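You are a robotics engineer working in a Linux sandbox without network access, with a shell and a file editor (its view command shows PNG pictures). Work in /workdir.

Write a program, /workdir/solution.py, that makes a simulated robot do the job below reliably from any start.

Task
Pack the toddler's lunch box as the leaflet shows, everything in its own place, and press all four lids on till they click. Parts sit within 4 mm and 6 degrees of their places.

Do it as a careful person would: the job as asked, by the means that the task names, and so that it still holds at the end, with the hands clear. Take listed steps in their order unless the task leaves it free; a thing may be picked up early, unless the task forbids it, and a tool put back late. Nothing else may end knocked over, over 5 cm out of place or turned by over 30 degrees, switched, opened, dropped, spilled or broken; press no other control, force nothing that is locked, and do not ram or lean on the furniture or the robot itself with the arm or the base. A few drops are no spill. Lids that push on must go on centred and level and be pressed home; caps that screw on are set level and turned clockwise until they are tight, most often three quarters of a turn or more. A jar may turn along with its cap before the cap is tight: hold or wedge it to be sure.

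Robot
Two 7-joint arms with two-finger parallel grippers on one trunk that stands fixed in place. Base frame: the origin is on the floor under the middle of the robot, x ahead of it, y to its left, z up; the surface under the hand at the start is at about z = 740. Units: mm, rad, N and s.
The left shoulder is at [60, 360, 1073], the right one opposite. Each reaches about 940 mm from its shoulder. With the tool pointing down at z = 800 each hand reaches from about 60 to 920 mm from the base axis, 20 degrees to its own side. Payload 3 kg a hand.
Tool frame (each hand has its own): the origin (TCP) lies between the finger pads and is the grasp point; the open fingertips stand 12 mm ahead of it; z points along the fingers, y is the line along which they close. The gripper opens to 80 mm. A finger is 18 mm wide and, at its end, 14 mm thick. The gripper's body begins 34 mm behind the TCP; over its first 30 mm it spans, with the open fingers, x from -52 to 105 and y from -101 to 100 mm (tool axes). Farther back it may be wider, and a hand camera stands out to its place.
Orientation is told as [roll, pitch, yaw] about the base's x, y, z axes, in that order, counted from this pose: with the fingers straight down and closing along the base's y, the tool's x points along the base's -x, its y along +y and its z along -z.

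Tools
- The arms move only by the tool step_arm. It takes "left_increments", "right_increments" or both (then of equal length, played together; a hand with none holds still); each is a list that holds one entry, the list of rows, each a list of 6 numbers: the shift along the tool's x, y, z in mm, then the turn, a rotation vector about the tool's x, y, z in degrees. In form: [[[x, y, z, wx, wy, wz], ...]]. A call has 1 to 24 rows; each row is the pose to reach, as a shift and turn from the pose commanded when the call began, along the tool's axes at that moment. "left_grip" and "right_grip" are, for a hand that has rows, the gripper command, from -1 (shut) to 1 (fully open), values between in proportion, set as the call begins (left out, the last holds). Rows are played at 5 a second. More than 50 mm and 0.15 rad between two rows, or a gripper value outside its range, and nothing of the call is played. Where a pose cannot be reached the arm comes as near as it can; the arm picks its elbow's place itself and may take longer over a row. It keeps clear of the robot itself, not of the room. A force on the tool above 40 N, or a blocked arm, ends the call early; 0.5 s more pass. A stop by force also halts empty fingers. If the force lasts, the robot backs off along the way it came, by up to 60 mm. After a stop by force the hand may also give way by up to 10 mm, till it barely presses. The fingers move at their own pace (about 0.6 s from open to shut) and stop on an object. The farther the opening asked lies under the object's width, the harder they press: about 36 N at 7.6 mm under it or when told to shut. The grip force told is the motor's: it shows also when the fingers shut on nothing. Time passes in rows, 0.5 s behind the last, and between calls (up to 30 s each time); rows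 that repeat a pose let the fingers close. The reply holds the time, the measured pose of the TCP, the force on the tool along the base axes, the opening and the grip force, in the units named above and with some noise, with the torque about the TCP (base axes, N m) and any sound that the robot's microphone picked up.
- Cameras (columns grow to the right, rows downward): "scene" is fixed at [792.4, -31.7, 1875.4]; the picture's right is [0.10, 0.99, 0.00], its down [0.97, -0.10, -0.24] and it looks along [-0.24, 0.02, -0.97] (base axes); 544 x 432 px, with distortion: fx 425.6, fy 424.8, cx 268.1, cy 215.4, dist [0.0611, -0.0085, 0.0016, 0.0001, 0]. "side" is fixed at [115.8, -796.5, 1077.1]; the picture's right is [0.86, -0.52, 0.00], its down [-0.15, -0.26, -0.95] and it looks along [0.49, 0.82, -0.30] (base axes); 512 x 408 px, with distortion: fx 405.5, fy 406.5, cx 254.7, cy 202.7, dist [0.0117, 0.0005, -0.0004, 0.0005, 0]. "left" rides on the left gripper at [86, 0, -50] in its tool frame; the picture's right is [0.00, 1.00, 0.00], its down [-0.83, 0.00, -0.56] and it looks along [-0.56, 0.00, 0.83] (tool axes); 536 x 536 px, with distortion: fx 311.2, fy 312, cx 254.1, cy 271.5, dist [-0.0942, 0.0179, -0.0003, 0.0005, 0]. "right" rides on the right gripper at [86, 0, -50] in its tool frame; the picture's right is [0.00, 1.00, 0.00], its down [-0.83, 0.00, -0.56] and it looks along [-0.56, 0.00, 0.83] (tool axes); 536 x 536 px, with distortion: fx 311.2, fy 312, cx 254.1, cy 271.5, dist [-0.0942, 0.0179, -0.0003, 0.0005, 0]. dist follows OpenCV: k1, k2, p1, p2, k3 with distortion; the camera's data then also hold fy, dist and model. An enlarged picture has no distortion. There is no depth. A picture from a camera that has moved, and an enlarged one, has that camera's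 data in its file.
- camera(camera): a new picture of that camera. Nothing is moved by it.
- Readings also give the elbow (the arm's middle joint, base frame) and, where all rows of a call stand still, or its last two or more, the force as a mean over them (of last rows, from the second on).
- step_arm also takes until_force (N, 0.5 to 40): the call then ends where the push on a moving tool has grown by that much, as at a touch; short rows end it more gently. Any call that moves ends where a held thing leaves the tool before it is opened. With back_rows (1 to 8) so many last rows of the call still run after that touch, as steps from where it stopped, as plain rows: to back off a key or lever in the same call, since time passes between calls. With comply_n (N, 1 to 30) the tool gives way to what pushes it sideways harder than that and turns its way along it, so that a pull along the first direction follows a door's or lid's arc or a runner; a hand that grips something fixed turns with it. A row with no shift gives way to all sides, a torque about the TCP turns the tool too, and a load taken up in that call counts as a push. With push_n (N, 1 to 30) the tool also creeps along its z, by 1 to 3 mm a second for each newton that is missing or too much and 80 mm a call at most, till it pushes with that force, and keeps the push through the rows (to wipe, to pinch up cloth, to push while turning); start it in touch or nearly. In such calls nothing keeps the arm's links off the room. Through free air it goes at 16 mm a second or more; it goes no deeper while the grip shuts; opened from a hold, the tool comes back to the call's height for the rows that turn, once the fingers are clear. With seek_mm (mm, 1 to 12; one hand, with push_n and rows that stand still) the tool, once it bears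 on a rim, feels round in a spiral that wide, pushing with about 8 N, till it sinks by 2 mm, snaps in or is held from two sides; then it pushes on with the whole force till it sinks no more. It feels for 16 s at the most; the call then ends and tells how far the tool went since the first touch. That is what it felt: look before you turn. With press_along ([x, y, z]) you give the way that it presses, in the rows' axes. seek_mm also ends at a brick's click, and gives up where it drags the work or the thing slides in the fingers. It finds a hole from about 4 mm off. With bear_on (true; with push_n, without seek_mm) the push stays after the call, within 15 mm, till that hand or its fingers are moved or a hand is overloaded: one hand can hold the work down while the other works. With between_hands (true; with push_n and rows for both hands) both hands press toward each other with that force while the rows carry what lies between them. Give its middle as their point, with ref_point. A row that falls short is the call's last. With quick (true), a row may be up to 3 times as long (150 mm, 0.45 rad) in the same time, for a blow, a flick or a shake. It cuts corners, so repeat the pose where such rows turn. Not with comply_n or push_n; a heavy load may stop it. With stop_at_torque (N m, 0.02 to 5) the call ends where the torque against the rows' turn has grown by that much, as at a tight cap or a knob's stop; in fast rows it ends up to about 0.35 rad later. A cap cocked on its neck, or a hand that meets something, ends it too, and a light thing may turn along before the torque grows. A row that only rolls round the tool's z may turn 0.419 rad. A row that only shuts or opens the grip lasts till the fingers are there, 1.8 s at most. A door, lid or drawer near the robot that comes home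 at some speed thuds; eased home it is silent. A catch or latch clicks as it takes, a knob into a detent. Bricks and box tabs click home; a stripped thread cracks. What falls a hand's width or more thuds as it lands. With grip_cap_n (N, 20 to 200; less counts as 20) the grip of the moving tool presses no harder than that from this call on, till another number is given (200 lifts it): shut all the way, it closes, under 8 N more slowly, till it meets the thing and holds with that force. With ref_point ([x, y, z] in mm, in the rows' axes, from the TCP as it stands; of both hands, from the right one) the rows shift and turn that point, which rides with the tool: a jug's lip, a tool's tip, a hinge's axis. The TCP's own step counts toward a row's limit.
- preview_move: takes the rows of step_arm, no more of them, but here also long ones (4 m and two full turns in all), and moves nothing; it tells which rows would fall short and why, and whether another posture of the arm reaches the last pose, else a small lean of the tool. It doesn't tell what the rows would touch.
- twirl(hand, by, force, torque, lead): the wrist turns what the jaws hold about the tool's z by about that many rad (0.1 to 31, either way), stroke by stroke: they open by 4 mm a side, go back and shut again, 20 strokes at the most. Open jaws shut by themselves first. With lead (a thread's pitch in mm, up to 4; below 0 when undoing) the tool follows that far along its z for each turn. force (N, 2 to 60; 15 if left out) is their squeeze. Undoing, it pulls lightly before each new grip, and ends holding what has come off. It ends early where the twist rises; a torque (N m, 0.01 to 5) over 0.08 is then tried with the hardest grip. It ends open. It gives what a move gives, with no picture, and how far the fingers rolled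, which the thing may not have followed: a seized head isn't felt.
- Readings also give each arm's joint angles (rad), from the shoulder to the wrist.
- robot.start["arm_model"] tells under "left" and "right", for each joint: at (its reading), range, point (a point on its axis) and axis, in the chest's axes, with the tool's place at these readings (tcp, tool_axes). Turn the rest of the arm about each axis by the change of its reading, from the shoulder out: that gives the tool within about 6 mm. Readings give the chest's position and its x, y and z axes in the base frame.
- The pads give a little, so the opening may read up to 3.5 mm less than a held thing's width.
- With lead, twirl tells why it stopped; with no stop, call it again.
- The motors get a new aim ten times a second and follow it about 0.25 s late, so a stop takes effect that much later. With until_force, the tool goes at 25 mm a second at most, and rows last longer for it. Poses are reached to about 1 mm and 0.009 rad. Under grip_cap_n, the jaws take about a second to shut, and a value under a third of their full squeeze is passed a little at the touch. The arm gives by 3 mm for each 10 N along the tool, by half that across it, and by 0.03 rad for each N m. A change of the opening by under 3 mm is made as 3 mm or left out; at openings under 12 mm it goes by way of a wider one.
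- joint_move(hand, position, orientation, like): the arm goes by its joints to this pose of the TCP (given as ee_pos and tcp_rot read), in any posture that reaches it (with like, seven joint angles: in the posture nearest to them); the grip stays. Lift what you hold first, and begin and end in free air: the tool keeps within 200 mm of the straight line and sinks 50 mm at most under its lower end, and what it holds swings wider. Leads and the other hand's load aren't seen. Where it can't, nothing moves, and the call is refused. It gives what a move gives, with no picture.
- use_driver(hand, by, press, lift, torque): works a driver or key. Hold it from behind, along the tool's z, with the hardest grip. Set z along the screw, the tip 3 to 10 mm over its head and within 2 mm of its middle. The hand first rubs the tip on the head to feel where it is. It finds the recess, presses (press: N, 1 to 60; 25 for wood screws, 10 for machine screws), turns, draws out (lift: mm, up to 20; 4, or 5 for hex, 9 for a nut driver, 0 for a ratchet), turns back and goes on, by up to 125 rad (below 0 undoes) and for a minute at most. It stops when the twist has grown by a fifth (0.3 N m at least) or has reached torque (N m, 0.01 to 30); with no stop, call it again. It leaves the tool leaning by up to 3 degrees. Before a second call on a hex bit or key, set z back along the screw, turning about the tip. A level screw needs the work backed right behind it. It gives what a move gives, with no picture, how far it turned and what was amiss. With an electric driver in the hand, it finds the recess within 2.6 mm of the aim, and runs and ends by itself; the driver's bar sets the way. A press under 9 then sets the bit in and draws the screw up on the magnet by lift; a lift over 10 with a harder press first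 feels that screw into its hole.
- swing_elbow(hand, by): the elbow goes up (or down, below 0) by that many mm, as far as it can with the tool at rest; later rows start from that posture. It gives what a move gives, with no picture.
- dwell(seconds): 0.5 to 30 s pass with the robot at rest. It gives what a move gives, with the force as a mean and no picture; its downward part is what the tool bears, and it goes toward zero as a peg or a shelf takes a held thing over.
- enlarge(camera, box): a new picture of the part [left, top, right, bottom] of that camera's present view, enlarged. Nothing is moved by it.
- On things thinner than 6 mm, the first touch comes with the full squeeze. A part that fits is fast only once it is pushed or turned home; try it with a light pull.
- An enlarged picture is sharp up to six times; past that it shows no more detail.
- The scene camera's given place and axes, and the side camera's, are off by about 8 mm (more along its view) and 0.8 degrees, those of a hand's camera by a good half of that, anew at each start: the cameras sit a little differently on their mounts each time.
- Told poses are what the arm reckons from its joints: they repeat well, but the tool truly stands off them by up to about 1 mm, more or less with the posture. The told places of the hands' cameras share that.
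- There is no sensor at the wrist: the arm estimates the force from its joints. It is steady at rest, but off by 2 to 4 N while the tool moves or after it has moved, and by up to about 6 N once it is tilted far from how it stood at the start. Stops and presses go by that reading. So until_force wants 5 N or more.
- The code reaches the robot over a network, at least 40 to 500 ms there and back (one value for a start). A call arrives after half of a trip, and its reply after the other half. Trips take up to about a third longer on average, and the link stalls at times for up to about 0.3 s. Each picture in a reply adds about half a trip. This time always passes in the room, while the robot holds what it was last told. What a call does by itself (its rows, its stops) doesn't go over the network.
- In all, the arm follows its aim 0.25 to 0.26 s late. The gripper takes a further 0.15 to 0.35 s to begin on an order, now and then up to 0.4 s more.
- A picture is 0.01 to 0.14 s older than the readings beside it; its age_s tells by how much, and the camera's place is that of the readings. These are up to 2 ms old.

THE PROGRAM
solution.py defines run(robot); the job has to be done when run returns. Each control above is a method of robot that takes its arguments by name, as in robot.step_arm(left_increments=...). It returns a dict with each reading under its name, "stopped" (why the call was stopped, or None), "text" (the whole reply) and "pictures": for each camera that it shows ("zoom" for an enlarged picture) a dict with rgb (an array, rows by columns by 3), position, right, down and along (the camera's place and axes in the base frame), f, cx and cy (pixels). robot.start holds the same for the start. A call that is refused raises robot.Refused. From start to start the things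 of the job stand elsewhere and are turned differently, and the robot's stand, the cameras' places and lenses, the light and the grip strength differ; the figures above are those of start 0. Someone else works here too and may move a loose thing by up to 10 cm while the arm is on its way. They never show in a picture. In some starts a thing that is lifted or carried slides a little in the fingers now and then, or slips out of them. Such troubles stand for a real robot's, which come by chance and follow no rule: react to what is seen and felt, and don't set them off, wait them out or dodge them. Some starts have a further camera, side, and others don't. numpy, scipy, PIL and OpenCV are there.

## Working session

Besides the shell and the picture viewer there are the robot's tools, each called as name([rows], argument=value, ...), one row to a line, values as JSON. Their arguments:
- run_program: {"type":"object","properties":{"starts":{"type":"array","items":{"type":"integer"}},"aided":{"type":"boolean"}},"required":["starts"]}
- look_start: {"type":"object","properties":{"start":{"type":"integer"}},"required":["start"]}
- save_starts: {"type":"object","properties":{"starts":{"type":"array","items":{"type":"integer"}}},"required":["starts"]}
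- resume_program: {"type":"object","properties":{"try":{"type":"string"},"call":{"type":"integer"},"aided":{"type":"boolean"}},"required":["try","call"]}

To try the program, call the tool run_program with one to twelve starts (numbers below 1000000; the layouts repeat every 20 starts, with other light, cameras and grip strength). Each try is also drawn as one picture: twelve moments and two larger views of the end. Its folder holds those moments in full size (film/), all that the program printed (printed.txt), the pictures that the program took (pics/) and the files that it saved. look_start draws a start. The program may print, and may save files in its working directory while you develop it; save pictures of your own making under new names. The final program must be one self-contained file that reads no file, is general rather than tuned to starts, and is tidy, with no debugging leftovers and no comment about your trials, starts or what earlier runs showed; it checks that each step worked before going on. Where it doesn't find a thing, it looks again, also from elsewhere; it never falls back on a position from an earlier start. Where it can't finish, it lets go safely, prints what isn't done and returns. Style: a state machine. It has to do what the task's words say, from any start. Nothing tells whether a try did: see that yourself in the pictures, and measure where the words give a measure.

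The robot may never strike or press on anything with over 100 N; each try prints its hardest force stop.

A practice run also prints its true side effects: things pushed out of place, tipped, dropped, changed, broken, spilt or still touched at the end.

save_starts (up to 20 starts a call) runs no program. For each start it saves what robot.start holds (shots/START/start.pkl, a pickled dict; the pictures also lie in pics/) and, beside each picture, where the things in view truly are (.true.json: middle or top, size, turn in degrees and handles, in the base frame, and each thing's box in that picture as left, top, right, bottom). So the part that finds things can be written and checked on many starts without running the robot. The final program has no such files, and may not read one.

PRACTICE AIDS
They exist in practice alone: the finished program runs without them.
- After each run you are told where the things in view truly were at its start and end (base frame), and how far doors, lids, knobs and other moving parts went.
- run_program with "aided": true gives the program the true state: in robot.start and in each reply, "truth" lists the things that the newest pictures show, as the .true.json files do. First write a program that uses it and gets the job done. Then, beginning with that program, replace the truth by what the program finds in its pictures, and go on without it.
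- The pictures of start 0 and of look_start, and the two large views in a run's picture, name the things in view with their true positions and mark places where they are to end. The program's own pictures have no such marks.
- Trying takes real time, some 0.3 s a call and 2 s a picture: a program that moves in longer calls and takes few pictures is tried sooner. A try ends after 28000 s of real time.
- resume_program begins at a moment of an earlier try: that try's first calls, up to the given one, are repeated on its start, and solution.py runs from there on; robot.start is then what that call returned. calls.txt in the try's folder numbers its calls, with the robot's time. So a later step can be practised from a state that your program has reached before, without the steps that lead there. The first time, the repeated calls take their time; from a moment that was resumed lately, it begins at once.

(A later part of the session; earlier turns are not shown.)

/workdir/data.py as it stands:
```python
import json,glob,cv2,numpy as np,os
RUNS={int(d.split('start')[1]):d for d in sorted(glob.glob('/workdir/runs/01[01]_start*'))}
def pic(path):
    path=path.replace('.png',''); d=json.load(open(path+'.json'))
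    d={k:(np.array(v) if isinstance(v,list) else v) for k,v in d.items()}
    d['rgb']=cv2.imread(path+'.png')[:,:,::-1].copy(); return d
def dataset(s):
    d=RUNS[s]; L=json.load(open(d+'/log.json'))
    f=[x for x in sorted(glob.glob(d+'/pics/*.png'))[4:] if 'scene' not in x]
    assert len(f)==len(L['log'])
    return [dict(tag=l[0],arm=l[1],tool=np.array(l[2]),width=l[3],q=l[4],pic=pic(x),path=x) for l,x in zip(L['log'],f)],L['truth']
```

```bash
cd /workdir; cat src/g_packer.py
```

```text
# ----------------------------------------------------------------------------- the job

@dataclass
class Step:
    kind: Kind
    place: np.ndarray       # in the box's frame


NEAR, FAR, CELLS = -51.5, 15.5, (-54.5, 14.5, 83.5)
STEPS = [
    Step(LONG_DIVIDER, level(-18, 14.5, FLOOR, QUARTER)),
    Step(SHORT_DIVIDER, level(-18, -20, FLOOR)), Step(SHORT_DIVIDER, level(-18, 49, FLOOR)),
    *(Step(pot, level(FAR, cell, FLOOR)) for pot, cell in zip(POTS, CELLS)),
    *(Step(POT_LID, level(FAR, cell, 36.5)) for cell in CELLS),
    Step(MUFFIN, level(NEAR, CELLS[1], FLOOR)),
    Step(RICE_CAKE, level(NEAR, CELLS[0], FLOOR)), Step(SANDWICH, level(NEAR, CELLS[2], FLOOR)),
    Step(RICE_CAKE, level(NEAR, CELLS[0], FLOOR + 16)), Step(SANDWICH, level(NEAR, CELLS[2], FLOOR + 22)),
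    Step(FORK, level(66.5, -58.75, FLOOR, -QUARTER)), Step(SPOON, level(66.5, 58.75, FLOOR, -QUARTER)),
    Step(ICE_PACK, level(-18, -103, FLOOR)),
    Step(COVER, level(0, 0, 47, QUARTER)),
]


class Packer:
    """The state machine. Each state is a method that returns the next state, or raises a Fault."""

    MOST_FAULTS, MOST_STATES, MOST_DRAGS = 10, 150, 4      # in one step

    def __init__(self, robot):
        self.robot, self.bench = robot, Bench(robot)
        self.todo, self.flaws = list(STEPS), []
        self.plan = None
        self.taken = self.in_hand = None    # the held part's frame in the tool frame, at first and at present
        self.last_seen = None               # the middle of a part that has to be looked for
        self.ill_seated = False             # whether that part has to be lifted and set anew
        self.faults = self.states = self.drags = 0

    def run(self):
        state = self.find_box
        while state:
            self.states += 1
            if self.faults > self.MOST_FAULTS or self.states > self.MOST_STATES:
                state = self.finish
            try:
                state = state()
            except Exception as fault:      # a Fault, a refused call, or a fit that broke down
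                print(f"{self.kind.name}: {fault}")
                self.faults += 1
                state = self.recover

    @property
    def kind(self):
        return self.todo[0].kind

    @property
    def arm(self):
        return self.plan.arm

    @property
    def load(self):
        return apply(self.in_hand, skin(self.kind))

    @property
    def place(self):
        """Where the present step's part belongs."""
        return self.bench.box.frame @ self.todo[0].place

    @property
    def pot(self):
        """The pot that is nearest to the present step's place."""
        return min((thing for thing in self.bench.packed if thing.kind in POTS), key=lambda pot: gap(pot.frame, self.place))

    @property
    def goal(self):
        """Where the part is set down: in its place, but a pot's lid where the pot really stands."""
        if self.kind is POT_LID:
            return level(*self.pot.frame[:2, 3], self.place[2, 3])
        return self.place

    # ---- getting to know the table

    def find_box(self):
        bench, views = self.bench, []
        for x, y, arm in product((520, 380, 680), (120, 380), bench.arms):
            views += bench.tour(arm, [tool((x, y * arm.side, 1080), 0)])
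            found = search(BOX, views)
            if found and found[0].trust > 0.3:
                bench.box = found[0]
                return self.survey
        raise Fault("the box is not to be seen")

    def survey(self):
        """Calibrates each hand's camera on the box, and finds all the things."""
        bench, views = self.bench, []
        for arm in bench.arms:
            over_box = [tool((*bench.box.middle[:2], z), yaw * arm.side * DEG) @ pose((25, 0, 0))
                        for yaw, z in ((60, 1000), (-20, 960), (-105, 1000))]
            own = bench.tour(arm, bench.stations(arm) + over_box)
            bench.calibrate(arm, own, own[-3:])
            views += own
        bench.loose = discover(bench.missing(), views, bench.things)
        if any(bench.missing().values()):
            bench.sweep(40)
        return self.find

    def find(self):
        if not self.todo:
            return self.finish
        self.plan = None
        if not any(thing.kind is self.kind for thing in self.bench.loose):
            self.bench.sweep((0, -50, 50)[self.faults % 3])
        return self.choose

    def choose(self):
        bench = self.bench
        plans = [righting(bench.arms, bench.things, thing) if thing.overturned
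                 else Planner(bench.arms, bench.things, thing, self.goal).best()
                 for thing in bench.loose if thing.kind is self.kind]
        if not any(plans):
            return self.draw_clear
        self.plan = min(filter(None, plans), key=lambda plan: plan.cost)
        return self.approach

    def draw_clear(self):
        """Drags a part from where it is too far or too hemmed in to be taken, a little more firmly each time."""
        bench = self.bench
        self.drags += 1
        for thing in [thing for thing in bench.loose if thing.kind is self.kind]:
            way = self.drags <= self.MOST_DRAGS and clearing(bench.arms, bench.things, thing)
            if way and bench.relocate(thing, [bench.look_down(way.arm, thing)]):
                way = clearing(bench.arms, bench.things, thing)
                if way and bench.drag(way, self.drags):
                    thing.frame = way.goal
                    bench.relocate(thing, [bench.look_down(way.arm, thing)])
                    return self.choose
            bench.loose.remove(thing)
        self.drags = 0
        raise Fault("there is none that a hand can take")

    # ---- taking a part

    def approach(self):
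        bench, plan, arm = self.bench, self.plan, self.arm
        height = max(80, 0.7 * self.kind.size[0])
        try:
            bench.travel(arm, arm.within_reach(shifted(plan.pick.tool, UP * height)), plan.pick.opening)
        except Fault:
            arm.handicap += 30
            raise
        views = [bench.look(arm)]
        if not bench.relocate(plan.thing, views):
            if plan.thing.overturned:
                return self.take_again("it no longer lies as it did")
            views += bench.tour(arm, [shifted(plan.pick.tool, UP * 200)])
            if not bench.relocate(plan.thing, views):
                bench.loose.remove(plan.thing)
                raise Fault("it is no longer where it was")
        bench.review(plan.thing, views[0])
        return self.close_in if plan.adapt_pick(Terrain(bench.things)) else self.choose

    def close_in(self):
        """A last look, with the fingertips just above the part."""
        bench, plan, arm, thing = self.bench, self.plan, self.arm, self.plan.thing
        terrain = Terrain(bench.things)
        height = max(clear_height(plan.pick.tool, opening, None, terrain) for opening in (0, plan.pick.opening))
        hover = raised_to(plan.pick.tool, height)
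        if arm.move(arm.within_reach(raised_to(hover, max(arm.pose[2, 3], height))), hover, step=25,
                    opening=plan.pick.opening):
            arm.handicap += 30
            raise Fault("the hand does not get to it")
        prior = close_to(thing.frame, thing.kind.middle, (0.7, 0.7, 0.3, 0.003, 0.003, 0.02))
        found = fit(thing.kind, thing.frame, [bench.look(arm)], prior, (4, 2.5, 1.5), bench.screens(thing))
        if found.score < 0.3:
            raise Fault("it is not under the hand")
        thing.frame = found.frame
        return self.grasp if plan.adapt_pick(Terrain(bench.things)) else self.choose

    def grasp(self):
        plan, arm, hold = self.plan, self.arm, self.plan.hold
        arm.move(raised_to(plan.pick.tool, arm.pose[2, 3]), opening=plan.pick.opening)
        arm.move(plan.pick.tool, step=5, until_force=7)
        if np.linalg.norm(arm.pose[:3, 3] - plan.pick.tool[:3, 3]) > 3:
            raise Fault("the fingers met something on their way down")
        offset = apply(inverse(arm.pose), plan.pick.tool[:3, 3] - UP * plan.pick.fall) * (1, 0, 1)
        if hold.soft:
            arm.grip(hold.width + 1)
        arm.grip(hold.squeeze)
        if not (hold.soft or arm.holds()) or arm.opening > hold.width + 5:
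            raise Fault("the jaws did not get hold of it")
        self.taken = self.in_hand = pose(offset) @ inverse(plan.grasp)
        self.drags = 0
        self.bench.loose.remove(plan.thing)
        return self.carry

    # ---- bringing it to its place

    def holding(self):
        """Whether the part is in the jaws: as they feel, or, for soft food that hardly presses back, as it looks."""
        bench, arm, soft = self.bench, self.arm, self.plan.hold.soft
        return arm.holds(soft) or soft and bench.load_in_hand(
            arm, self.kind, arm.pose @ self.taken, bench.look(arm)).score > 0.55

    def carry(self):
        bench, arm = self.bench, self.arm
        bench.rise(arm, self.load)
        if not self.holding():
            raise Fault("it did not come up with the hand")
        if self.kind is POT_LID and self.faults and self.plan.spot is None:     # its pot may have been shifted
            bench.go(arm, shifted(self.plan.place.tool, UP * 120), load=self.load)
            bench.measure(self.pot, [bench.look(arm)])
        bench.go(arm, shifted(self.plan.place.tool, UP * 12), load=self.load)
        if not self.holding():
            raise Fault("it slipped out of the fingers")
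        return self.aim

    def aim(self):
        """Measures the part in the hand and the box beneath it."""
        bench, plan, arm = self.bench, self.plan, self.arm
        view = bench.look(arm)
        held = bench.load_in_hand(arm, self.kind, arm.pose @ self.taken, view)
        if held.score < 0.25:
            raise Fault("it is not to be seen in the hand")
        self.in_hand = inverse(arm.pose) @ held.frame
        if plan.spot is not None:
            goals = [(shifted(plan.place.tool, -UP * plan.place.fall) @ inverse(plan.grasp), 0.0)]
        else:
            if self.kind is not COVER and not bench.follow_box(view, [held]):
                bench.go(arm, arm.within_reach(raised_to(arm.pose, 1000)), load=self.load)
                bench.seek_box([bench.look(arm)])
            goals = equals(self.kind, self.goal)
        place = best_place(arm, self.kind, goals, inverse(self.in_hand), Terrain(bench.things), plan.place.tool)
        if place.cost == np.inf and plan.spot is None:
            raise Fault("its place is out of reach")
        if place.cost == np.inf:
            return self.lower
        plan.grasp, plan.place = inverse(self.in_hand), place
        if gap(place.tool, arm.pose) > 12 or angle_between(place.tool, arm.pose) > 12 * DEG or arm.pose[2, 3] > 990:
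            return self.carry
        return self.lower

    def lower(self):
        arm, place, hold = self.arm, self.plan.place, self.plan.hold
        arm.clicked = False
        for _ in range(2):
            arm.move(raised_to(place.tool, arm.pose[2, 3]))
        beyond = -1.0 * (place.fall < 1) if hold.soft else 3.0 * (place.fall < 0.5)
        if self.holding() and not arm.move(shifted(place.tool, UP * 5), step=5, until_force=8):
            arm.move(shifted(place.tool, -UP * beyond), step=2, until_force=8)
        if not self.holding():
            raise Fault("it slipped out of the fingers")
        if arm.pose[2, 3] > place.tool[2, 3] + (8 if self.kind in DIVIDERS else 3.5):
            raise Fault("it does not go down into its place")
        return self.press_cover if self.kind is COVER and self.plan.spot is None else self.release

    def release(self):
        bench, plan, arm, thing = self.bench, self.plan, self.arm, self.plan.thing
        left = Thing(self.kind, shifted(arm.pose, -UP * plan.place.fall) @ self.in_hand)
        righted = self.kind in CUTLERY and thing.overturned and not left.overturned
        arm.grip(plan.place.opening + 14 * left.overturned)
        self.in_hand, thing.perched = None, plan.spot is None
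        thing.frame = self.goal if plan.spot is None else left.straightened
        (bench.packed if plan.spot is None else bench.loose).append(thing)
        arm.move(shifted(arm.pose, UP * 45), step=12)
        if righted and self.faults < 4:
            bench.side_up(arm, thing)
            self.faults += thing.overturned
        return self.placed() if plan.spot is None else self.find

    def placed(self):
        """The state that follows once the part has come to its place."""
        return self.press_lid if self.kind is POT_LID else self.press_divider if self.kind in DIVIDERS else self.check

    # ---- pressing home and checking

    def touch_top(self, aside=0.0):
        """Sets the shut fingertips on the middle of the part; returns how much too high its top stands."""
        arm = self.arm
        top = tool(apply(self.goal, (0, aside, self.kind.size[2] + FINGERTIP)), yaw_of(arm.pose @ DOWN))
        self.bench.go(arm, shifted(top, UP * 12), 0)
        arm.move(shifted(top, UP * 12), step=8, until_force=8)
        arm.move(shifted(top, -UP * 6), step=2, until_force=6)
        return arm.pose[2, 3] - top[2, 3]

    def press_divider(self):
        excess = self.touch_top(aside=6)
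        self.bench.rise(self.arm)
        return self.check if excess < 2.5 else self.take_again("it stands too high")

    def press_lid(self):
        arm = self.arm
        if self.touch_top() < 6:
            arm.call([STILL] * 10, push_n=28)
            if not arm.clicked:
                arm.call([STILL] * 14, push_n=30)
        self.bench.rise(arm)
        return self.check if arm.clicked else self.take_again("it did not click")

    def press_cover(self):
        arm = self.arm
        for _ in range(2):
            arm.call([STILL] * 14, push_n=30)
            if arm.clicked:
                arm.move(shifted(arm.pose, UP * 9), step=3)
                return self.release
        raise Fault("it did not click")

    def take_again(self, reason):
        """The state that follows when the part does not sit as it should."""
        print(f"{self.kind.name}: {reason}")
        self.faults += 1
        (self.bench.packed if self.plan.thing in self.bench.packed else self.bench.loose).remove(self.plan.thing)
        self.last_seen, self.ill_seated = self.plan.thing.middle, self.kind in (POT_LID, *DIVIDERS)
        return self.seek_dropped

    def check(self):
        """Measures from above whether the part sits in its place."""
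        bench, arm, thing = self.bench, self.arm, self.plan.thing
        view = bench.look_down(arm, thing)
        if self.kind is not COVER and not bench.follow_box(view):
            bench.seek_box([view])
        if bench.measure(thing, [view]) < 0.75 and bench.measure(
                thing, [view, bench.look_down(arm, thing, QUARTER)]) < CREDIBLE:
            return self.take_again("it is not to be seen in its place")
        place = nearest_equal(self.kind, self.place, thing.frame)
        shift, angle = gap(place, thing.frame), angle_between(place, thing.frame)
        aside = abs(apply(inverse(place), thing.frame[:3, 3])[1])
        if self.kind in DIVIDERS and (aside > 3.5 or shift > 6 or angle > 4 * DEG):
            return self.take_again("it is not in its slots")
        if self.kind not in (COVER, *DIVIDERS) and (shift > 2.2 + 0.2 * self.drags or angle > 4.2 * DEG):
            if self.drags < self.MOST_DRAGS:
                return self.nudge
            if shift > 4 or angle > 6 * DEG:
                self.flaws.append(f"{self.kind.name} ({shift:.0f} mm, {angle / DEG:.0f} degrees off)")
        return self.next_step

    def nudge(self):
        """Drags the part to its place, a little more firmly each time."""
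        bench, thing = self.bench, self.plan.thing
        place = nearest_equal(self.kind, self.place, thing.frame)
        terrain = Terrain([other for other in bench.things if other is not thing])
        self.drags += 1
        for arm in sorted(bench.arms, key=lambda arm: arm is not self.arm):
            way = best_drag(arm, thing, place, terrain)
            if way:
                if bench.drag(way, self.drags - 1):
                    break
                return self.take_again("it has not gone down into its place")
        return self.check

    def next_step(self):
        self.todo.pop(0)
        self.faults = self.states = self.drags = 0
        for arm in self.bench.arms:
            arm.handicap = 0.0
        return self.find

    # ---- when something went wrong, and at the end

    def recover(self):
        bench = self.bench
        if not bench.loose and not bench.packed and not self.plan:
            return self.survey if bench.box and self.faults % 2 else self.find_box
        if not self.plan:
            return self.find
        arm = self.arm
        if self.in_hand is None:
            arm.grip(max(self.plan.pick.opening, arm.opening))
            bench.rise(arm)
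            return self.placed() if self.plan.thing in bench.packed else self.find
        if not self.holding():
            self.last_seen, self.ill_seated = apply(arm.pose @ self.in_hand, self.kind.middle), False
            self.in_hand = None
            bench.rise(arm)
            return self.seek_dropped
        if self.faults % 3 == 0 or self.kind in (COVER, *DIVIDERS) and gap(arm.pose, self.place) < 70:
            self.plan.set_aside(inverse(self.in_hand), bench.things, bench.arms)
        return self.carry

    def seek_dropped(self):
        """Looks for a part that has left the fingers, first where it did so, then where it was taken."""
        bench, plan, arm = self.bench, self.plan, self.arm
        found = Thing(self.kind, self.goal, perched=True)
        if not (self.kind in CUTLERY and gap(pose(self.last_seen), self.goal) < 25
                and bench.measure(found, [bench.look_down(arm, found)]) > CREDIBLE):
            found = bench.seek_dropped(arm, self.kind, self.last_seen)
        if not found and gap(pose(self.last_seen), plan.thing.frame) > 80:
            found = bench.seek_dropped(arm, self.kind, plan.thing.middle)
        if not found:
            return self.find
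        if self.kind in CUTLERY and not covers(bench.box.footprint, found.middle):
            bench.side_up(arm, found)
        place = nearest_equal(self.kind, self.goal, found.frame)
        if (self.ill_seated or self.kind is COVER or np.linalg.norm(place[:3, 3] - found.frame[:3, 3]) > 12
                or angle_between(place, found.frame) > 25 * DEG):
            bench.loose.append(found)
            return self.find
        plan.thing, found.frame = found, level(*found.frame[:2, 3], place[2, 3], yaw_of(found.frame))
        bench.packed.append(found)
        return self.placed()

    def finish(self):
        """Puts down what is still held, clears the hands, and says how the job stands."""
        bench = self.bench
        if self.in_hand is not None:
            with suppress(Fault, self.robot.Refused):
                self.plan.set_aside(inverse(self.in_hand), bench.things, bench.arms)
                self.carry()
            with suppress(self.robot.Refused):
                arm = self.arm
                arm.move(raised_to(arm.pose, TABLE + FINGERTIP), step=5, until_force=6)
                arm.grip(self.plan.hold.release)
                bench.rise(arm)
        for arm in bench.arms:
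            with suppress(Fault, self.robot.Refused):
                bench.park(arm)
        left = self.flaws + [step.kind.name for step in self.todo]
        print("Not done: " + ", ".join(left) if left else "The lunch box is packed and shut.")


def run(robot):
    Packer(robot).run()
```

```bash
cd /workdir; cat src/f_bench.py src/d_search.py
```

```text
# ----------------------------------------------------------------------------- the bench

def around(point, radius):
    return np.clip(point[:2] + np.array([[-radius], [radius]]), *WORK_AREA)


def on_table(frame):
    return level(*frame[:2, 3], TABLE, yaw_of(frame))


class Bench:
    """What is known of the things on the table, and the means to look at them and to move over them."""

    def __init__(self, robot):
        self.robot, self.readings = robot, dict(robot.start)
        self.arms = [Arm(robot, name, self.readings) for name in ("left", "right")]
        self.box, self.loose, self.packed = None, [], []

    @property
    def things(self):
        return ([self.box] if self.box else []) + self.loose + self.packed

    def missing(self):
        """How many things of each kind are not accounted for."""
        return {kind: kind.count - sum(thing.kind is kind for thing in self.things) for kind in KINDS}

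    def screens(self, thing):
        return [other for other in self.things if other is not thing and other.kind not in (BOARD, LEAFLET)
                and gap(other.frame, thing.frame) < 150 + other.kind.size[0] / 2]

    def go(self, arm, goal, opening=None, load=None):
        """Takes a hand and the points of its load to the goal, or above it, well over all that may stand about."""
        widest = max(arm.opening, opening or 0)
        stop = arm.move(*route(arm, goal, widest, load, Terrain(self.things, RIM)), opening=opening)
        if stop:
            raise Fault(f"the {arm.name} hand was stopped on its way: {stop}")

    def rise(self, arm, load=None):
        """Lifts a hand straight up till it and its load are over all that may stand about."""
        height = clear_height(arm.pose, arm.opening, load, Terrain(self.things, RIM))
        if height > arm.pose[2, 3]:
            arm.move(raised_to(arm.pose, height), step=12)

    def park(self, arm):
        if np.linalg.norm(arm.pose[:3, 3] - arm.home[:3, 3]) > 20:
            self.go(arm, arm.home, 80)
        if arm.wound > 0.45:
            arm.unwind()

    def travel(self, arm, goal, opening):
        """As go for an empty hand, once the other arm is out of the way."""
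        self.park(self.arms[arm is self.arms[0]])
        if arm.wound > 0.9:
            self.park(arm)
        self.go(arm, goal, opening)

    def look(self, arm):
        reply = self.robot.camera(camera=arm.name)
        self.readings.update(reply)
        return View(reply["pictures"][arm.name], arm.pose, arm.opening, arm.mount, arm.balance)

    def tour(self, arm, stations):
        """Views from each of these tool poses."""
        views = []
        for station in stations:
            self.travel(arm, arm.within_reach(station), 80)
            views.append(self.look(arm))
        return views

    def look_down(self, arm, thing, swivel=0.0):
        """A view of a thing from close above, with the hand swivelled by so much from how it stands."""
        yaw = yaw_of(arm.pose @ DOWN) - np.copysign(swivel, arm.twist(arm.pose))
        return self.tour(arm, [tool((*thing.middle[:2], 950), yaw) @ pose((-35, 0, 0))])[0]

    def drag(self, way, firmness):
        """Draws a thing along with the fingertips on its top; returns False if its top stands too high."""
        arm, bite = way.arm, UP * (way.bite + 0.5 * min(firmness, 3))
        self.travel(arm, shifted(way.start, UP * 12), way.opening)
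        too_high = (arm.move(shifted(way.start, UP * 12), step=8, until_force=8)
                    or arm.move(shifted(way.start, UP * 3), step=4, until_force=5))
        if not too_high:
            arm.move(shifted(way.start, -bite), shifted(way.end, -bite), step=1 + gap(way.start, way.end) / 30)
        self.rise(arm)
        return not too_high

    def stations(self, arm, shift=0.0):
        """Tool poses from which an arm's camera covers its half of the table."""
        x = self.box.middle[0] + shift
        return [tool((max(x + dx, 310), y * arm.side, 1080), 0) for dx, y in ((-190, 420), (60, 420), (60, 140), (-190, 140))]

    def sweep(self, shift):
        """Looks over the whole table again for what is missing."""
        views = [view for arm in self.arms for view in self.tour(arm, self.stations(arm, shift))]
        self.loose += discover(self.missing(), views, self.things)

    def circle(self, arm, point):
        """Views of a point from three sides."""
        yaw = arm.bearing(point) - arm.side * 45 * DEG
        return self.tour(arm, [tool((*point[:2], 960), yaw + arm.side * extra * DEG) for extra in (80, 0, -80)])

    def calibrate(self, arm, views, close_views):
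        """Finds the colour cast and the true pose of an arm's camera, and with them the box."""
        arm.balance = table_colour(views)
        for view in views:
            view.rebalance(arm.balance)
        for start in [self.box] + search(BOX, close_views, area=around(self.box.middle, 280)):
            mount, found = calibrate(views, on_table(start.frame))
            if found.score > 0.75:
                arm.mount, self.box.frame = mount, facing(found.frame, close_views)
                return
        raise Fault("the box is not to be made out")

    def move_box(self, frame):
        change, self.box.frame = frame @ inverse(self.box.frame), frame
        for thing in self.packed:
            thing.frame = change @ thing.frame

    def follow_box(self, view, screens=()):
        """Fits the box near where it was; returns whether the view bears it out."""
        prior = close_to(self.box.frame, np.zeros(3), (1, 1, 0.3, 0.001, 0.001, 0.01))
        found = fit(BOX, self.box.frame, [view], prior, (3, 2, 1.5), screens)
        if found.score < 0.6:
            farther = fit(BOX, self.box.frame, [view], prior, (8, 6, 4, 2.5, 1.5), screens)
            found = farther if farther.score > found.score + 0.08 else found
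        if found.score > 0.4:
            self.move_box(on_table(found.frame))
        return found.score > 0.4

    def seek_box(self, views):
        """Finds the box after it has been moved."""
        found = search(BOX, views, area=around(self.box.middle, 280))
        if not found or found[0].trust < CREDIBLE:
            raise Fault("the box is not to be seen")
        yaw = yaw_of(self.box.frame)
        self.move_box(level(*found[0].frame[:2, 3], TABLE, yaw + wrap(yaw_of(found[0].frame) - yaw, np.pi)))

    def measure(self, thing, views):
        """Fits a thing that sits level in the box; returns how well the views bear it out."""
        prior, screens = close_to(thing.frame, thing.kind.middle, (5, 5, 0.5, 0.005, 0.005, 0.1)), self.screens(thing)
        if thing.kind in (SANDWICH, RICE_CAKE, *CUTLERY):
            views = [view.brightened() for view in views]
            found = fit(crown(thing.kind), thing.frame, views, prior, (8, 5, 4, 3.5), screens)
        else:
            found = fit(thing.kind, thing.frame, views, prior, (8, 5, 3, 2, 1.5), screens)
        if found.score > CREDIBLE:
            thing.frame = raised_to(found.frame, thing.frame[2, 3])
        return found.score

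    def relocate(self, thing, views):
        """Finds a loose thing where it was or, failing that, nearby; returns whether it did."""
        others = [other for other in self.things if other is not thing]
        supports = [other for other in others if other.kind in SUPPORTS]
        reaches = (6, 4, 2.5, 1.5)
        if thing.perched:
            found = fit(thing.kind, thing.frame, views, resting(thing.kind, thing.frame), reaches, self.screens(thing))
        else:
            found = settle(thing.kind, thing.straightened, views, supports, self.screens(thing), reaches)
        if angle_between(thing.frame, thing.straightened) > 3 * DEG:
            prior = resting(thing.kind, thing.frame, 2.0, 0.1)
            leaning = fit(thing.kind, thing.frame, views, prior, reaches, self.screens(thing))
            found = leaning if leaning.score > found.score + 0.03 else found
        if found.score < 0.55 and not thing.overturned:
            nearby = discover({thing.kind: 1}, views, others, around(thing.middle, 120 + thing.kind.size[0] / 2))
            found = max([found] + nearby, key=lambda candidate: candidate.trust)
        if found.score > 0.4:
            thing.frame = found.frame
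        return found.score > 0.4

    def seek_dropped(self, arm, kind, point):
        """The thing of this kind that has landed near a point, or None."""
        views, area = self.circle(arm, point), around(point, 110 + kind.size[0] / 2)
        if covers(self.box.footprint, point, 40):
            self.follow_box(views[1])
        found = tumbled(kind, views, self.things, area)
        for plain in discover({kind: 1}, views, self.things, area):
            if plain.score > found.score - 0.06:
                return plain
        return found if found.score > CREDIBLE else None

    def peer(self, arm, thing, heading):
        """An enlarged view of a thing, slanting down on it from the side that lies this way."""
        stations = [tool((*thing.middle[:2], 850), heading + np.pi + extra * DEG) @ pose((45, 0, 0)) for extra in (0, 25, -25)]
        self.travel(arm, arm.within_reach(next(filter(arm.reaches, stations), stations[0])), 80)
        view = self.look(arm)
        pixels = view.project(apply(thing.frame, thing.kind.points))[0]
        box = np.clip([pixels.min(0) - 20, pixels.max(0) + 20], 0, view.limit)
        reply = self.robot.enlarge(camera=arm.name, box=[int(edge) for edge in box.ravel()])
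        return View(reply["pictures"]["zoom"], arm.pose, arm.opening, arm.mount, arm.balance)

    def side_up(self, arm, thing):
        """Finds which way up a piece of cutlery lies; from above, its back looks much like its face."""
        along, screens = np.arctan2(thing.frame[1, 0], thing.frame[0, 0]), self.screens(thing)
        views = [self.peer(arm, thing, along + side) for side in (QUARTER, -QUARTER)]
        starts = [rolled(thing.frame, thing.kind, k * QUARTER) for k in range(4)]
        fits = [fit(thing.kind, start, views, resting(thing.kind, start, 3, 0.05), (6, 4, 2.5, 1.5, 1, 0.7), screens)
                for start in starts]
        best = max(fits, key=lambda found: found.score + snugness(found, views, screens) - 0.03 * found.overturned)
        if best.score > CREDIBLE:
            thing.frame = best.frame

    def review(self, thing, view):
        """Notices neighbours of a thing that are no longer where they were."""
        for other in self.screens(thing):
            if other in self.loose and other.kind not in SUPPORTS:
                found = fit(other.kind, other.frame, [view], resting(other.kind, other.frame), (4, 2), self.screens(other))
                if found.seen > 50 and found.score < 0.25:
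                    self.relocate(other, [view])

    def load_in_hand(self, arm, kind, frame, view):
        """Fits a thing that was taken in this frame; it may since have slid down or swung between the pads."""
        shape = gripped(kind, arm.opening)
        pads, axes = apply(inverse(frame), view.tool[:3, 3]), turn((0, 0, yaw_of(view.tool @ DOWN)))
        roll = 0.03 if HOLDS[kind].soft or kind is ICE_PACK else 0.003
        best = fit(shape, frame, [view], close_to(frame, pads, (1, 1, 0.4, roll, 0.005, 0.003), axes), (4, 2.5, 1.5))
        to_beat = best.score + 0.12
        for slide, swing in ((3, 0), (8, 0), (4, 14), (4, -14), (4, 30), (4, -30)):
            if to_beat < (1 if slide < 4 else 0.7):
                start = moved(frame, np.r_[-slide * UP, swing * DEG * axes[:, 1]], pads)
                prior = close_to(start, pads, (1, 1, 3, max(roll, 0.01), 0.08, 0.01), axes)
                found = fit(shape, start, [view], prior, (10, 7, 4, 2.5, 1.5))
                if found.score > to_beat:
                    best, to_beat = found, found.score + 0.05
        return best


# ----------------------------------------------------------------------------- finding

GRID = 3.0
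CREDIBLE = 0.38
WORK_AREA = np.array([[240.0, -720.0], [1060.0, 720.0]])


def covers(footprint, point, margin=0.0):
    return cv2.pointPolygonTest(footprint, tuple(map(float, point[:2])), True) > -margin


def plan_view(colour, height, views, area):
    """How strongly the views show a colour at each place of a level plane."""
    x, y = np.mgrid[area[0, 0]:area[1, 0]:GRID, area[0, 1]:area[1, 1]:GRID]
    points = np.c_[x.ravel(), y.ravel(), np.full(x.size, height)]
    total, weights = np.zeros(x.shape), np.full(x.shape, 0.03)
    for view in views:
        pixels = view.project(points)[0].reshape(*x.shape, 2)
        steepness = ((view.eye[2] - height) / np.linalg.norm(points - view.eye, axis=1)).reshape(x.shape)
        weight = view.sample(view.field, pixels) * steepness ** 4
        table = np.median(view.contrast(colour)[view.field > 0][::16])
        total += weight * np.maximum(view.sample(view.contrast(colour), pixels) - table, -0.1)
        weights += weight
    return (total / weights).astype(np.float32)


def stencil(kind, frame):
    """A filter that answers to a thing's footprint standing out from its surround."""
    half = int(np.linalg.norm(kind.size[:2]) / 2 / GRID) + 9
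    inside = np.zeros((2 * half + 1,) * 2, np.uint8)
    for points, colour in kind.hulls:
        if colour == kind.colour:
            corners = (apply(frame, points)[:, 1::-1] / GRID + half) * 16
            cv2.fillConvexPoly(inside, cv2.convexHull(corners.astype(np.int32)), 1, shift=4)
    smear = int((0.55 * kind.size[2] - kind.size[1]) / 2 / GRID)
    if smear > 0:
        inside = cv2.dilate(inside, disc(smear))
    away = cv2.distanceTransform(1 - inside, cv2.DIST_L2, 3)
    core = (inside > 0) & (cv2.distanceTransform(inside, cv2.DIST_L2, 3) < 7)
    surround = (away > 1) & (away < 6)
    return (core / core.sum() - surround / surround.sum()).astype(np.float32)


def guesses(kind, rest, views, area, number, taken, floor=TABLE):
    """The likeliest frames on a floor, away from the taken footprints, for a thing that lies in this way."""
    coloured = apply(rest, np.vstack([points for points, colour in kind.hulls if colour == kind.colour]))
    rest = shifted(rest, (coloured.min(0) + coloured.max(0)) * (-0.5, -0.5, 0))
    image = plan_view(kind.colour, floor + (RIM if kind is BOX else min(coloured[:, 2].max(), 22) + 2), views, area)
    order = kind.symmetry if tilt_of(rest) < 0.1 else 1
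    step = np.clip(14 / max(kind.size[:2]), 4 * DEG, 30 * DEG)
    yaws = np.arange(0, 2 * np.pi / order, step) if order else [0.0]
    answers = np.array([cv2.filter2D(image, -1, stencil(kind, level(0, 0, 0, yaw) @ rest)) for yaw in yaws])
    best = answers.max(0)
    peaks = np.argwhere((best == cv2.dilate(best, np.ones((9, 9)))) & (best > 0.1))
    peaks = [peak for peak in peaks if not any(covers(footprint, area[0] + GRID * peak) for footprint in taken)]
    frames = []
    for i, j in sorted(peaks, key=lambda peak: -best[tuple(peak)])[:number]:
        yaw = yaws[answers[:, i, j].argmax()]
        turns = [0] if order != 1 else [0, np.pi] if kind.symmetry else np.arange(8) * np.pi / 4
        frames += [level(*(area[0] + GRID * np.array([i, j])), floor, yaw + extra) @ rest for extra in turns]
    return frames


def best_views(kind, frame, views, number=4):
    """The views that show most of a thing, and from nearest."""
    points = apply(frame, kind.points[::max(len(kind.points) // 24, 1)])
    merits = [view.sees(points).mean() ** 2 / np.linalg.norm(view.eye - frame[:3, 3]) for view in views]
    return [views[k] for k in np.argsort(merits)[::-1][:number] if merits[k] > 0.1 * max(merits)]


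def footings(kind, frame, supports):
    """The ways in which a thing at this place may rest: on the table, on a support, or against its edge.

    Yields each as a starting frame, its prior and the handicap of its score.
    """
    middle = apply(frame, kind.middle)
    base = shifted(frame, UP * (TABLE - apply(frame, kind.points)[:, 2].min()))
    on_table = True
    for support in supports:
        local, half = apply(inverse(support.frame), middle)[:2], support.kind.size[:2] / 2
        outward = local - np.clip(local, -half + 6, half - 6)
        beyond, height = (abs(local) - half).max(), support.kind.size[2]
        on_table &= beyond > -6
        if beyond < 6:
            start = shifted(base, UP * height)
            yield start, resting(kind, start), 0.0
        if -6 < beyond < max(kind.size[:2]) / 2 + 8 and kind.size[0] < 150:
            down = unit(support.frame[:3, :2] @ outward)
            slope = np.arctan2(height, max(kind.size[:2]) * 0.75)
            start = moved(base, np.r_[0, 0, height * 0.7, slope * np.cross(UP, down)], kind.middle)
            yield start, resting(kind, start, 2.0, 0.1), 0.03
    if on_table:
        yield base, resting(kind, base), 0.0


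def settle(kind, frame, views, supports, screens=(), reaches=(10, 6, 4, 2.5, 1.5)):
    """The best fit of a thing near this frame."""
    views = best_views(kind, frame, views)
    fits = [Thing(kind, frame)]
    for start, prior, handicap in footings(kind, frame, supports) if views else ():
        fits.append(fit(kind, start, views, prior, reaches, screens))
        fits[-1].score -= handicap
    return max(fits, key=lambda thing: thing.score)


def search(kind, views, known=(), area=WORK_AREA):
    """All that looks like this kind of thing in the views, apart from the known things; the best first."""
    supports = [thing for thing in known if thing.kind in SUPPORTS]
    screens = [thing for thing in known if thing.kind in (BOX, RACK)]
    taken = [thing.footprint for thing in known if thing.kind not in SUPPORTS]
    number = kind.count + (9 if kind.colour in PALE else 3)
    reaches = (25, 15, 10, 6, 4, 2.5, 1.5) if kind.size[0] > 150 else (10, 6, 4, 2.5, 1.5)
    frames = [frame for rest in kind.rests for frame in guesses(kind, rest, views, area, number, taken)]
    if kind in DIVIDERS:
        frames += [rack.frame @ level(0, y, 0) for rack in supports if rack.kind is RACK for y in SLOTS]
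    found = [settle(kind, frame, views, supports, screens, reaches) for frame in frames]
    if kind is BOX:     # its narrow compartments are so dark that a fit may leave them out
        found += [settle(kind, thing.frame @ level(x, y, 0), views, supports, screens, reaches)
                  for thing in sorted(found, key=lambda thing: -thing.trust)[:3:2] if thing.score < 0.85
                  for x, y in ((35, 0), (-35, 0), (0, 35), (0, -35))]
    return sorted(found, key=lambda thing: -thing.trust)


def tumbled(kind, views, known, area):
    """The best fit of a dropped thing that may have landed at any height and lean, in views from several sides."""
    alike = [thing for thing in known if thing.kind.colour == kind.colour or {thing.kind.colour, kind.colour} <= set(PALE)]
    screens = [thing for thing in known if thing.kind in (BOX, RACK, *DIVIDERS)]
    fits = [Thing(kind, np.eye(4))]
    for floor, rest in product(TABLE + np.array([4, 24, 44]), kind.landings):
        taken = [thing.footprint for thing in alike if thing.middle[2] > floor - 10]
        for frame in guesses(kind, rest, views, area, 3, taken, floor):
            found = fit(kind, frame, views, resting(kind, frame, 15, 0.4), (14, 10, 7, 5, 3, 2, 1.5), screens)
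            if (apply(found.frame, kind.points)[:, 2].min() > TABLE - 3
                    and all(np.linalg.norm(found.middle - thing.middle) > 10 for thing in alike)):
                found.perched = True
                fits.append(found)
    return max(fits, key=lambda thing: thing.trust)


def overlap(first, second):
    """Whether two fitted things claim the same room."""
    return (first.kind in SUPPORTS) == (second.kind in SUPPORTS) and (
        covers(first.footprint, second.middle, 6) or covers(second.footprint, first.middle, 6))


def discover(wanted, views, known, area=WORK_AREA):
    """Looks for as many things of each kind as wanted says, apart from the known ones."""
    found = []
    for group in ((BOX, LEAFLET, COVER, BOARD, RACK), PARTS):
        fits = [thing for kind in group if wanted.get(kind) for thing in search(kind, views, known + found, area)]
        for thing in sorted(fits, key=lambda thing: -thing.trust):
            if (thing.trust > CREDIBLE and sum(other.kind is thing.kind for other in found) < wanted[thing.kind]
                    and not any(overlap(thing, other) for other in known + found)):
                found.append(thing)
    return found
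```

```bash
cd /workdir; sed -n 50,75p runs/037_start121/calls.txt | cut -c1-400; cat dbg.py | head -120; cat lg.py
```

```text
50 134.7 s step_arm
51 136.3 s step_arm
52 139.0 s step_arm
53 140.7 s step_arm
54 144.4 s step_arm
55 144.7 s camera
56 149.8 s step_arm
57 150.2 s camera
58 152.3 s step_arm
59 152.6 s camera
60 154.1 s step_arm
61 156.3 s step_arm
62 158.1 s step_arm
63 160.4 s step_arm
64 165.3 s step_arm
65 165.6 s camera
66 168.7 s step_arm
67 169.1 s camera
68 172.9 s step_arm
69 173.2 s camera
70 174.7 s step_arm
71 176.0 s step_arm
72 179.4 s step_arm
73 181.5 s step_arm
74 183.3 s step_arm
75 185.2 s step_arm


# ---- development hooks (not part of the final program)
import time as _t, pickle as _pk, traceback as _tb
np.set_printoptions(precision=1, suppress=True, linewidth=200)
_S = dict(n=0, views=[], fits=[], truth=[], depth=0, P=None)
_NM = {'long divider':'long divider','short divider':'short divider','purple pot':'purple snack pot','green pot':'green snack pot','orange pot':'orange snack pot',
 'sandwich':'sandwich square','rice cake':'rice cake','muffin':'mini muffin','ice pack':'ice pack','spoon':'chunky spoon','fork':'chunky fork','pot lid':'snack pot lid','lunch box':'lunch box'}
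import builtins as _b
_F = open('dbg.txt', 'w', buffering=1)
def print(*a): _b.print(*a, file=_F)
class _R:
    def __init__(s, r): s._r = r; s.start = r.start; s.Refused = r.Refused
    def __getattr__(s, k):
        f = getattr(s._r, k)
        def g(**a):
            _S['n'] += 1
            try: r = f(**a)
            except Exception as e: print('   !!', k, e); raise
            if 'truth' in r and k in ('camera', 'enlarge'): _S['truth'] = r['truth']
            if k == 'enlarge': _S.setdefault('zooms', {})[_S['n']] = r['pictures']['zoom']
            if k == 'joint_move': print('     #%d unwind' % _S['n'])
            if k == 'step_arm':
                h = 'left' if 'left_increments' in a else 'right'
                ex = [l[:150] for l in r['text'].split('\n') if not l.startswith(('left_', 'right_', 'chest', 'clock', 'stop', 'truth')) and 'joints allow' not in l and l.strip()]
                if r['stopped'] or ex or 'push_n' in a:
                    print('     #%d %s %s F%s w%.1f/%.1f %s %s' % (_S['n'], h[0], np.array(r[h+'_ee_pos']), np.array(r[h+'_ft_force']), r[h+'_grip_width'], r[h+'_grip_force'], (r['stopped'] or '')[11:75], ex or ''))
            return r
        return g
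def _err(kind, frame):
    c = [t for t in _S['truth'] if t['name'] == _NM.get(kind.name)]
    if not c: return ''
    m = apply(frame, kind.middle); t = min(c, key=lambda t: np.linalg.norm(m - t['centre']))
    y = wrap(yaw_of(frame) - t['yaw']*DEG, np.pi/(2 if kind in (SANDWICH, BOX) else 1))/DEG if kind.symmetry else 0
    if kind is POT_LID and np.linalg.norm(m - t['centre']) > 30: return ''
    return 'err%s y%.1f t%.0f/%d' % (m - t['centre'], y, tilt_of(frame)/DEG, t['tilt'])
_look = Bench.look; View.n = -1
def _lk(s, arm):
    v = _look(s, arm); v.n = _S['n']
    _S['views'].append(dict(n=v.n, arm=arm.name, tool=v.tool, opening=arm.opening, mount=arm.mount, balance=arm.balance, truth=_S['truth'], state=_S.get('state'), kind=_S['P'].kind.name if _S['P'].todo else None,
        in_hand=_S['P'].in_hand, things=[(t.kind.name, t.frame.copy(), t in s.packed) for t in s.things]))
    return v
Bench.look = _lk
import sys as _sys
def _wrapfit(name):
    f0 = globals()[name]
    def f(kind, frame, views, *a, **k):
        who = _sys._getframe(1).f_code.co_name
        r = f0(kind, frame, views, *a, **k)
        if who == '<genexpr>' or who == '<listcomp>': who = _sys._getframe(2).f_code.co_name
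        if who not in ('settle', 'search', 'review', 'tumbled') or who == 'review' and r.score < .25 and r.seen > 50:
            _S['fits'].append((who, kind.name, frame, r.frame, r.score, [v.n for v in views]))
            print('    %s %s v%s s%.2f n%d d%s a%.1f %s' % (who, kind.name, views[-1].n, r.score, r.seen, r.middle - apply(frame, kind.middle), angle_between(r.frame, frame)/DEG, _err(kind, r.frame)))
        return r
    globals()[name] = f
_wrapfit('fit'); _wrapfit('settle')
_sn = snugness
def snugness(t, v, s):
    r = _sn(t, v, s); print('  SIDE %s roll %.0f %.2f+%.2f=%.2f %s' % (t.kind.name, t.roll/DEG, t.score, r, t.score + r, _err(t.kind, t.frame)[-8:])); return r
def _wrapstate(name):
    f0 = getattr(Packer, name)
    def f(s):
        _S['state'] = name
        if name in ('find', 'recover'): print('%s %s #%d t%.0f cpu%.0f' % (name.upper(), s.kind.name if s.todo else '', _S['n'], s.bench.readings.get('clock', 0), _t.process_time()), 'j3 %.1f %.1f' % tuple(a.wound for a in s.bench.arms))
        if name in ('find',): _dump(s)
        try: r = f0(s)
        except (Fault, s.robot.Refused): raise
        except Exception: print(_tb.format_exc()); raise SystemExit
        p = s.plan
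        if name == 'survey': print(' mounts', [a.mount*[1,1,1,57,57,57] for a in s.bench.arms], 'missing', {k.name: n for k, n in s.bench.missing().items() if n})
        if name == 'draw_clear': print('  DRAWN CLEAR')
        if name == 'choose' and r.__name__ == 'approach': print('  plan %s c%.0f at%s pick t%.0f c%.0f o%.0f l%.1f g(%.0f,p%.0f) place z%.0f fall%.0f %s' % (p.arm.name, p.cost, p.thing.middle, tilt_of(p.pick.tool@DOWN)/DEG, p.pick.cost, p.pick.opening, p.pick.fall, p.grasp[0,3], tilt_of(p.grasp@DOWN)/DEG, p.place.tool[2,3], p.place.fall, '' if p.spot is None else 'VIA %s' % p.spot[:3,3]))
        if name == 'seek_dropped': print('  SEEK', [(t.middle, 's%.2f'%t.score, t.perched, _err(t.kind, t.frame)) for t in s.bench.things if t.kind is s.kind], r.__name__)
        if name == 'nudge': print('  NUDGE', r.__name__)
        if name == 'grasp': print('    grasp #%d w%.1f/%.1f' % (_S['n'], p.arm.opening, p.arm.read('grip_force')))
        if name == 'lower': print('    lower #%d d%s w%.1f/%.1f' % (_S['n'], p.arm.pose[:3,3]-p.place.tool[:3,3], p.arm.opening, p.arm.read('grip_force')))
        if name == 'check':
            l = inverse(s.bench.box.frame) @ p.thing.frame; st = s.todo[0]
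            o = '    CHECK off%s' % (l[:3,3]-st.place[:3,3])
            B = [t for t in _S['truth'] if t['name'] == 'lunch box']; c = [t for t in _S['truth'] if t['name'] == _NM.get(p.thing.kind.name)]
            if B and c:
                y = yaw_of(s.bench.box.frame); g = level(*B[0]['centre'][:2], TABLE, y + wrap(B[0]['yaw']*DEG - y, np.pi/2)) @ st.place
                o += ' TRUE-' + _err(p.thing.kind, g)
            print(o)
        return r
    f.__name__ = name
    setattr(Packer, name, f)
for _n in [n for n, v in vars(Packer).items() if callable(v) and n[0] != '_' and n != 'run' and v.__code__.co_argcount == 1 and n not in ('placed', 'touch_top', 'holding')]: _wrapstate(_n)
def _dump(s):
    b = s.bench
    _S.setdefault('snaps', {})[_S['n']] = dict(todo=len(s.todo), box=b.box.frame.copy(), loose=[(t.kind.name, t.frame.copy()) for t in b.loose], packed=[(t.kind.name, t.frame.copy()) for t in b.packed], arms=[(a.mount, a.balance) for a in b.arms])
def run(robot):
    P = _S['P'] = Packer(_R(robot))
    try:
        if 'RESUME' in globals():
            N = {k.name: k for k in KINDS}; d, n = RESUME; z = _pk.loads(bytes.fromhex(d)); b = P.bench; _S['n'] = n
            P.todo = P.todo[-z['todo']:]; b.box = Thing(BOX, z['box']); b.loose = [Thing(N[k], f) for k, f in z['loose']]; b.packed = [Thing(N[k], f) for k, f in z['packed']]
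            for a, (m, bl) in zip(b.arms, z['arms']): a.mount, a.balance = m, bl
            P.find_box = P.find
            if 'HOOK' in globals(): exec(HOOK, dict(globals(), P=P, b=b))
        P.run()
    except BaseException: print(_tb.format_exc()[-300:])
    print('END #%d t%.0f cpu%.0f' % (_S['n'], P.bench.readings.get('clock', 0), _t.process_time()))
    _pk.dump(dict(left=len(P.todo), views=_S['views'], fits=_S['fits'], snaps=_S.get('snaps'), zooms=_S.get('zooms')), open('log.pkl', 'wb'))
import glob,pickle,os,time,sys
exec(''.join(open(f).read() for f in sorted(glob.glob('/workdir/src/*.py'))))
from data import pic; from m import montage
np.set_printoptions(precision=1,suppress=True,linewidth=200)
_s=open('/workdir/vt.py').read(); exec(_s[_s.index('def draw'):_s.index('def boxtruth')]); exec(_s[_s.index('KIND={'):_s.index('def standing')])
N={k.name:k for k in KINDS}
class Log:
    def __init__(s,d):
        s.d=glob.glob('/workdir/runs/'+d+'*')[0]; z=pickle.load(open(s.d+'/log.pkl','rb'))
        s.V={v['n']:v for v in z['views']}; s.fits=z['fits']; s.snaps=z['snaps']; s.cal=None
        if s.snaps: s.cal=dict(zip(('left','right'),s.snaps[min(s.snaps)]['arms']))
        f=sorted(glob.glob(s.d+'/pics/*.png'),key=lambda x:int(os.path.basename(x).split('_')[0])); f=[x for x in f if not os.path.basename(x).startswith('000')]
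        f=[x for x in f if 'zoom' not in x]; s.files=dict(zip(sorted(s.V),f[-len(s.V):])); s.Z=sorted(z.get('zooms') or {})
    def view(s,n):
        v=s.V[n]; m,b=s.cal[v['arm']] if s.cal else (v['mount'],v['balance'])
        w=View(pic(s.files[n]),v['tool'],v['opening'],m,b); w.n=n; return w
    def things(s,n): return [Thing(N[k],f) for k,f,p in s.V[n]['things']]
    def true(s,n,kind,near=None):
        c=[t for t in s.V[n]['truth'] if KIND.get(t['name']) is kind]
        if near is not None: c=[min(c,key=lambda t:np.linalg.norm(near-t['centre']))]
        return c
    def survey(s): return [s.view(n) for n,v in s.V.items() if v['state']=='survey']
def plot(things,name,area=((300,-600),(1059,600)),k=0.9,marks=()):
    T=Terrain(things); h=T.heights[0].copy()
    for p in marks:
        q=(p[:,:2]-WORK_AREA[0]).astype(int).clip(0,np.array(h.shape)-1); h[q[:,0],q[:,1]]=200
    a=(np.array(area)-WORK_AREA[0]).astype(int); im=h[a[0,0]:a[1,0],a[0,1]:a[1,1]][::-1,::-1]
    im=cv2.applyColorMap(np.clip(im*3.5,0,255).astype(np.uint8),cv2.COLORMAP_TURBO)
    cv2.imwrite(name,cv2.resize(im,None,fx=k,fy=k,interpolation=cv2.INTER_NEAREST))
def fake_arms(): return [Arm(None,n,{n+'_ee_pos':[400,300*s,1000],n+'_tcp_rot':[0,0,0]}) for n,s in (('left',1),('right',-1))]
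def world(s): return [Thing(BOX,s['box'])]+[Thing(N[k],f) for k,f in s['loose']+s['packed']]
def zoom(L,n):
    z=pickle.load(open(L.d+'/log.pkl','rb'))['zooms']; v=L.V[n-1]; m,b=(v['mount'],v['balance'])
    return View(z[n],v['tool'],v['opening'],m,b)
```

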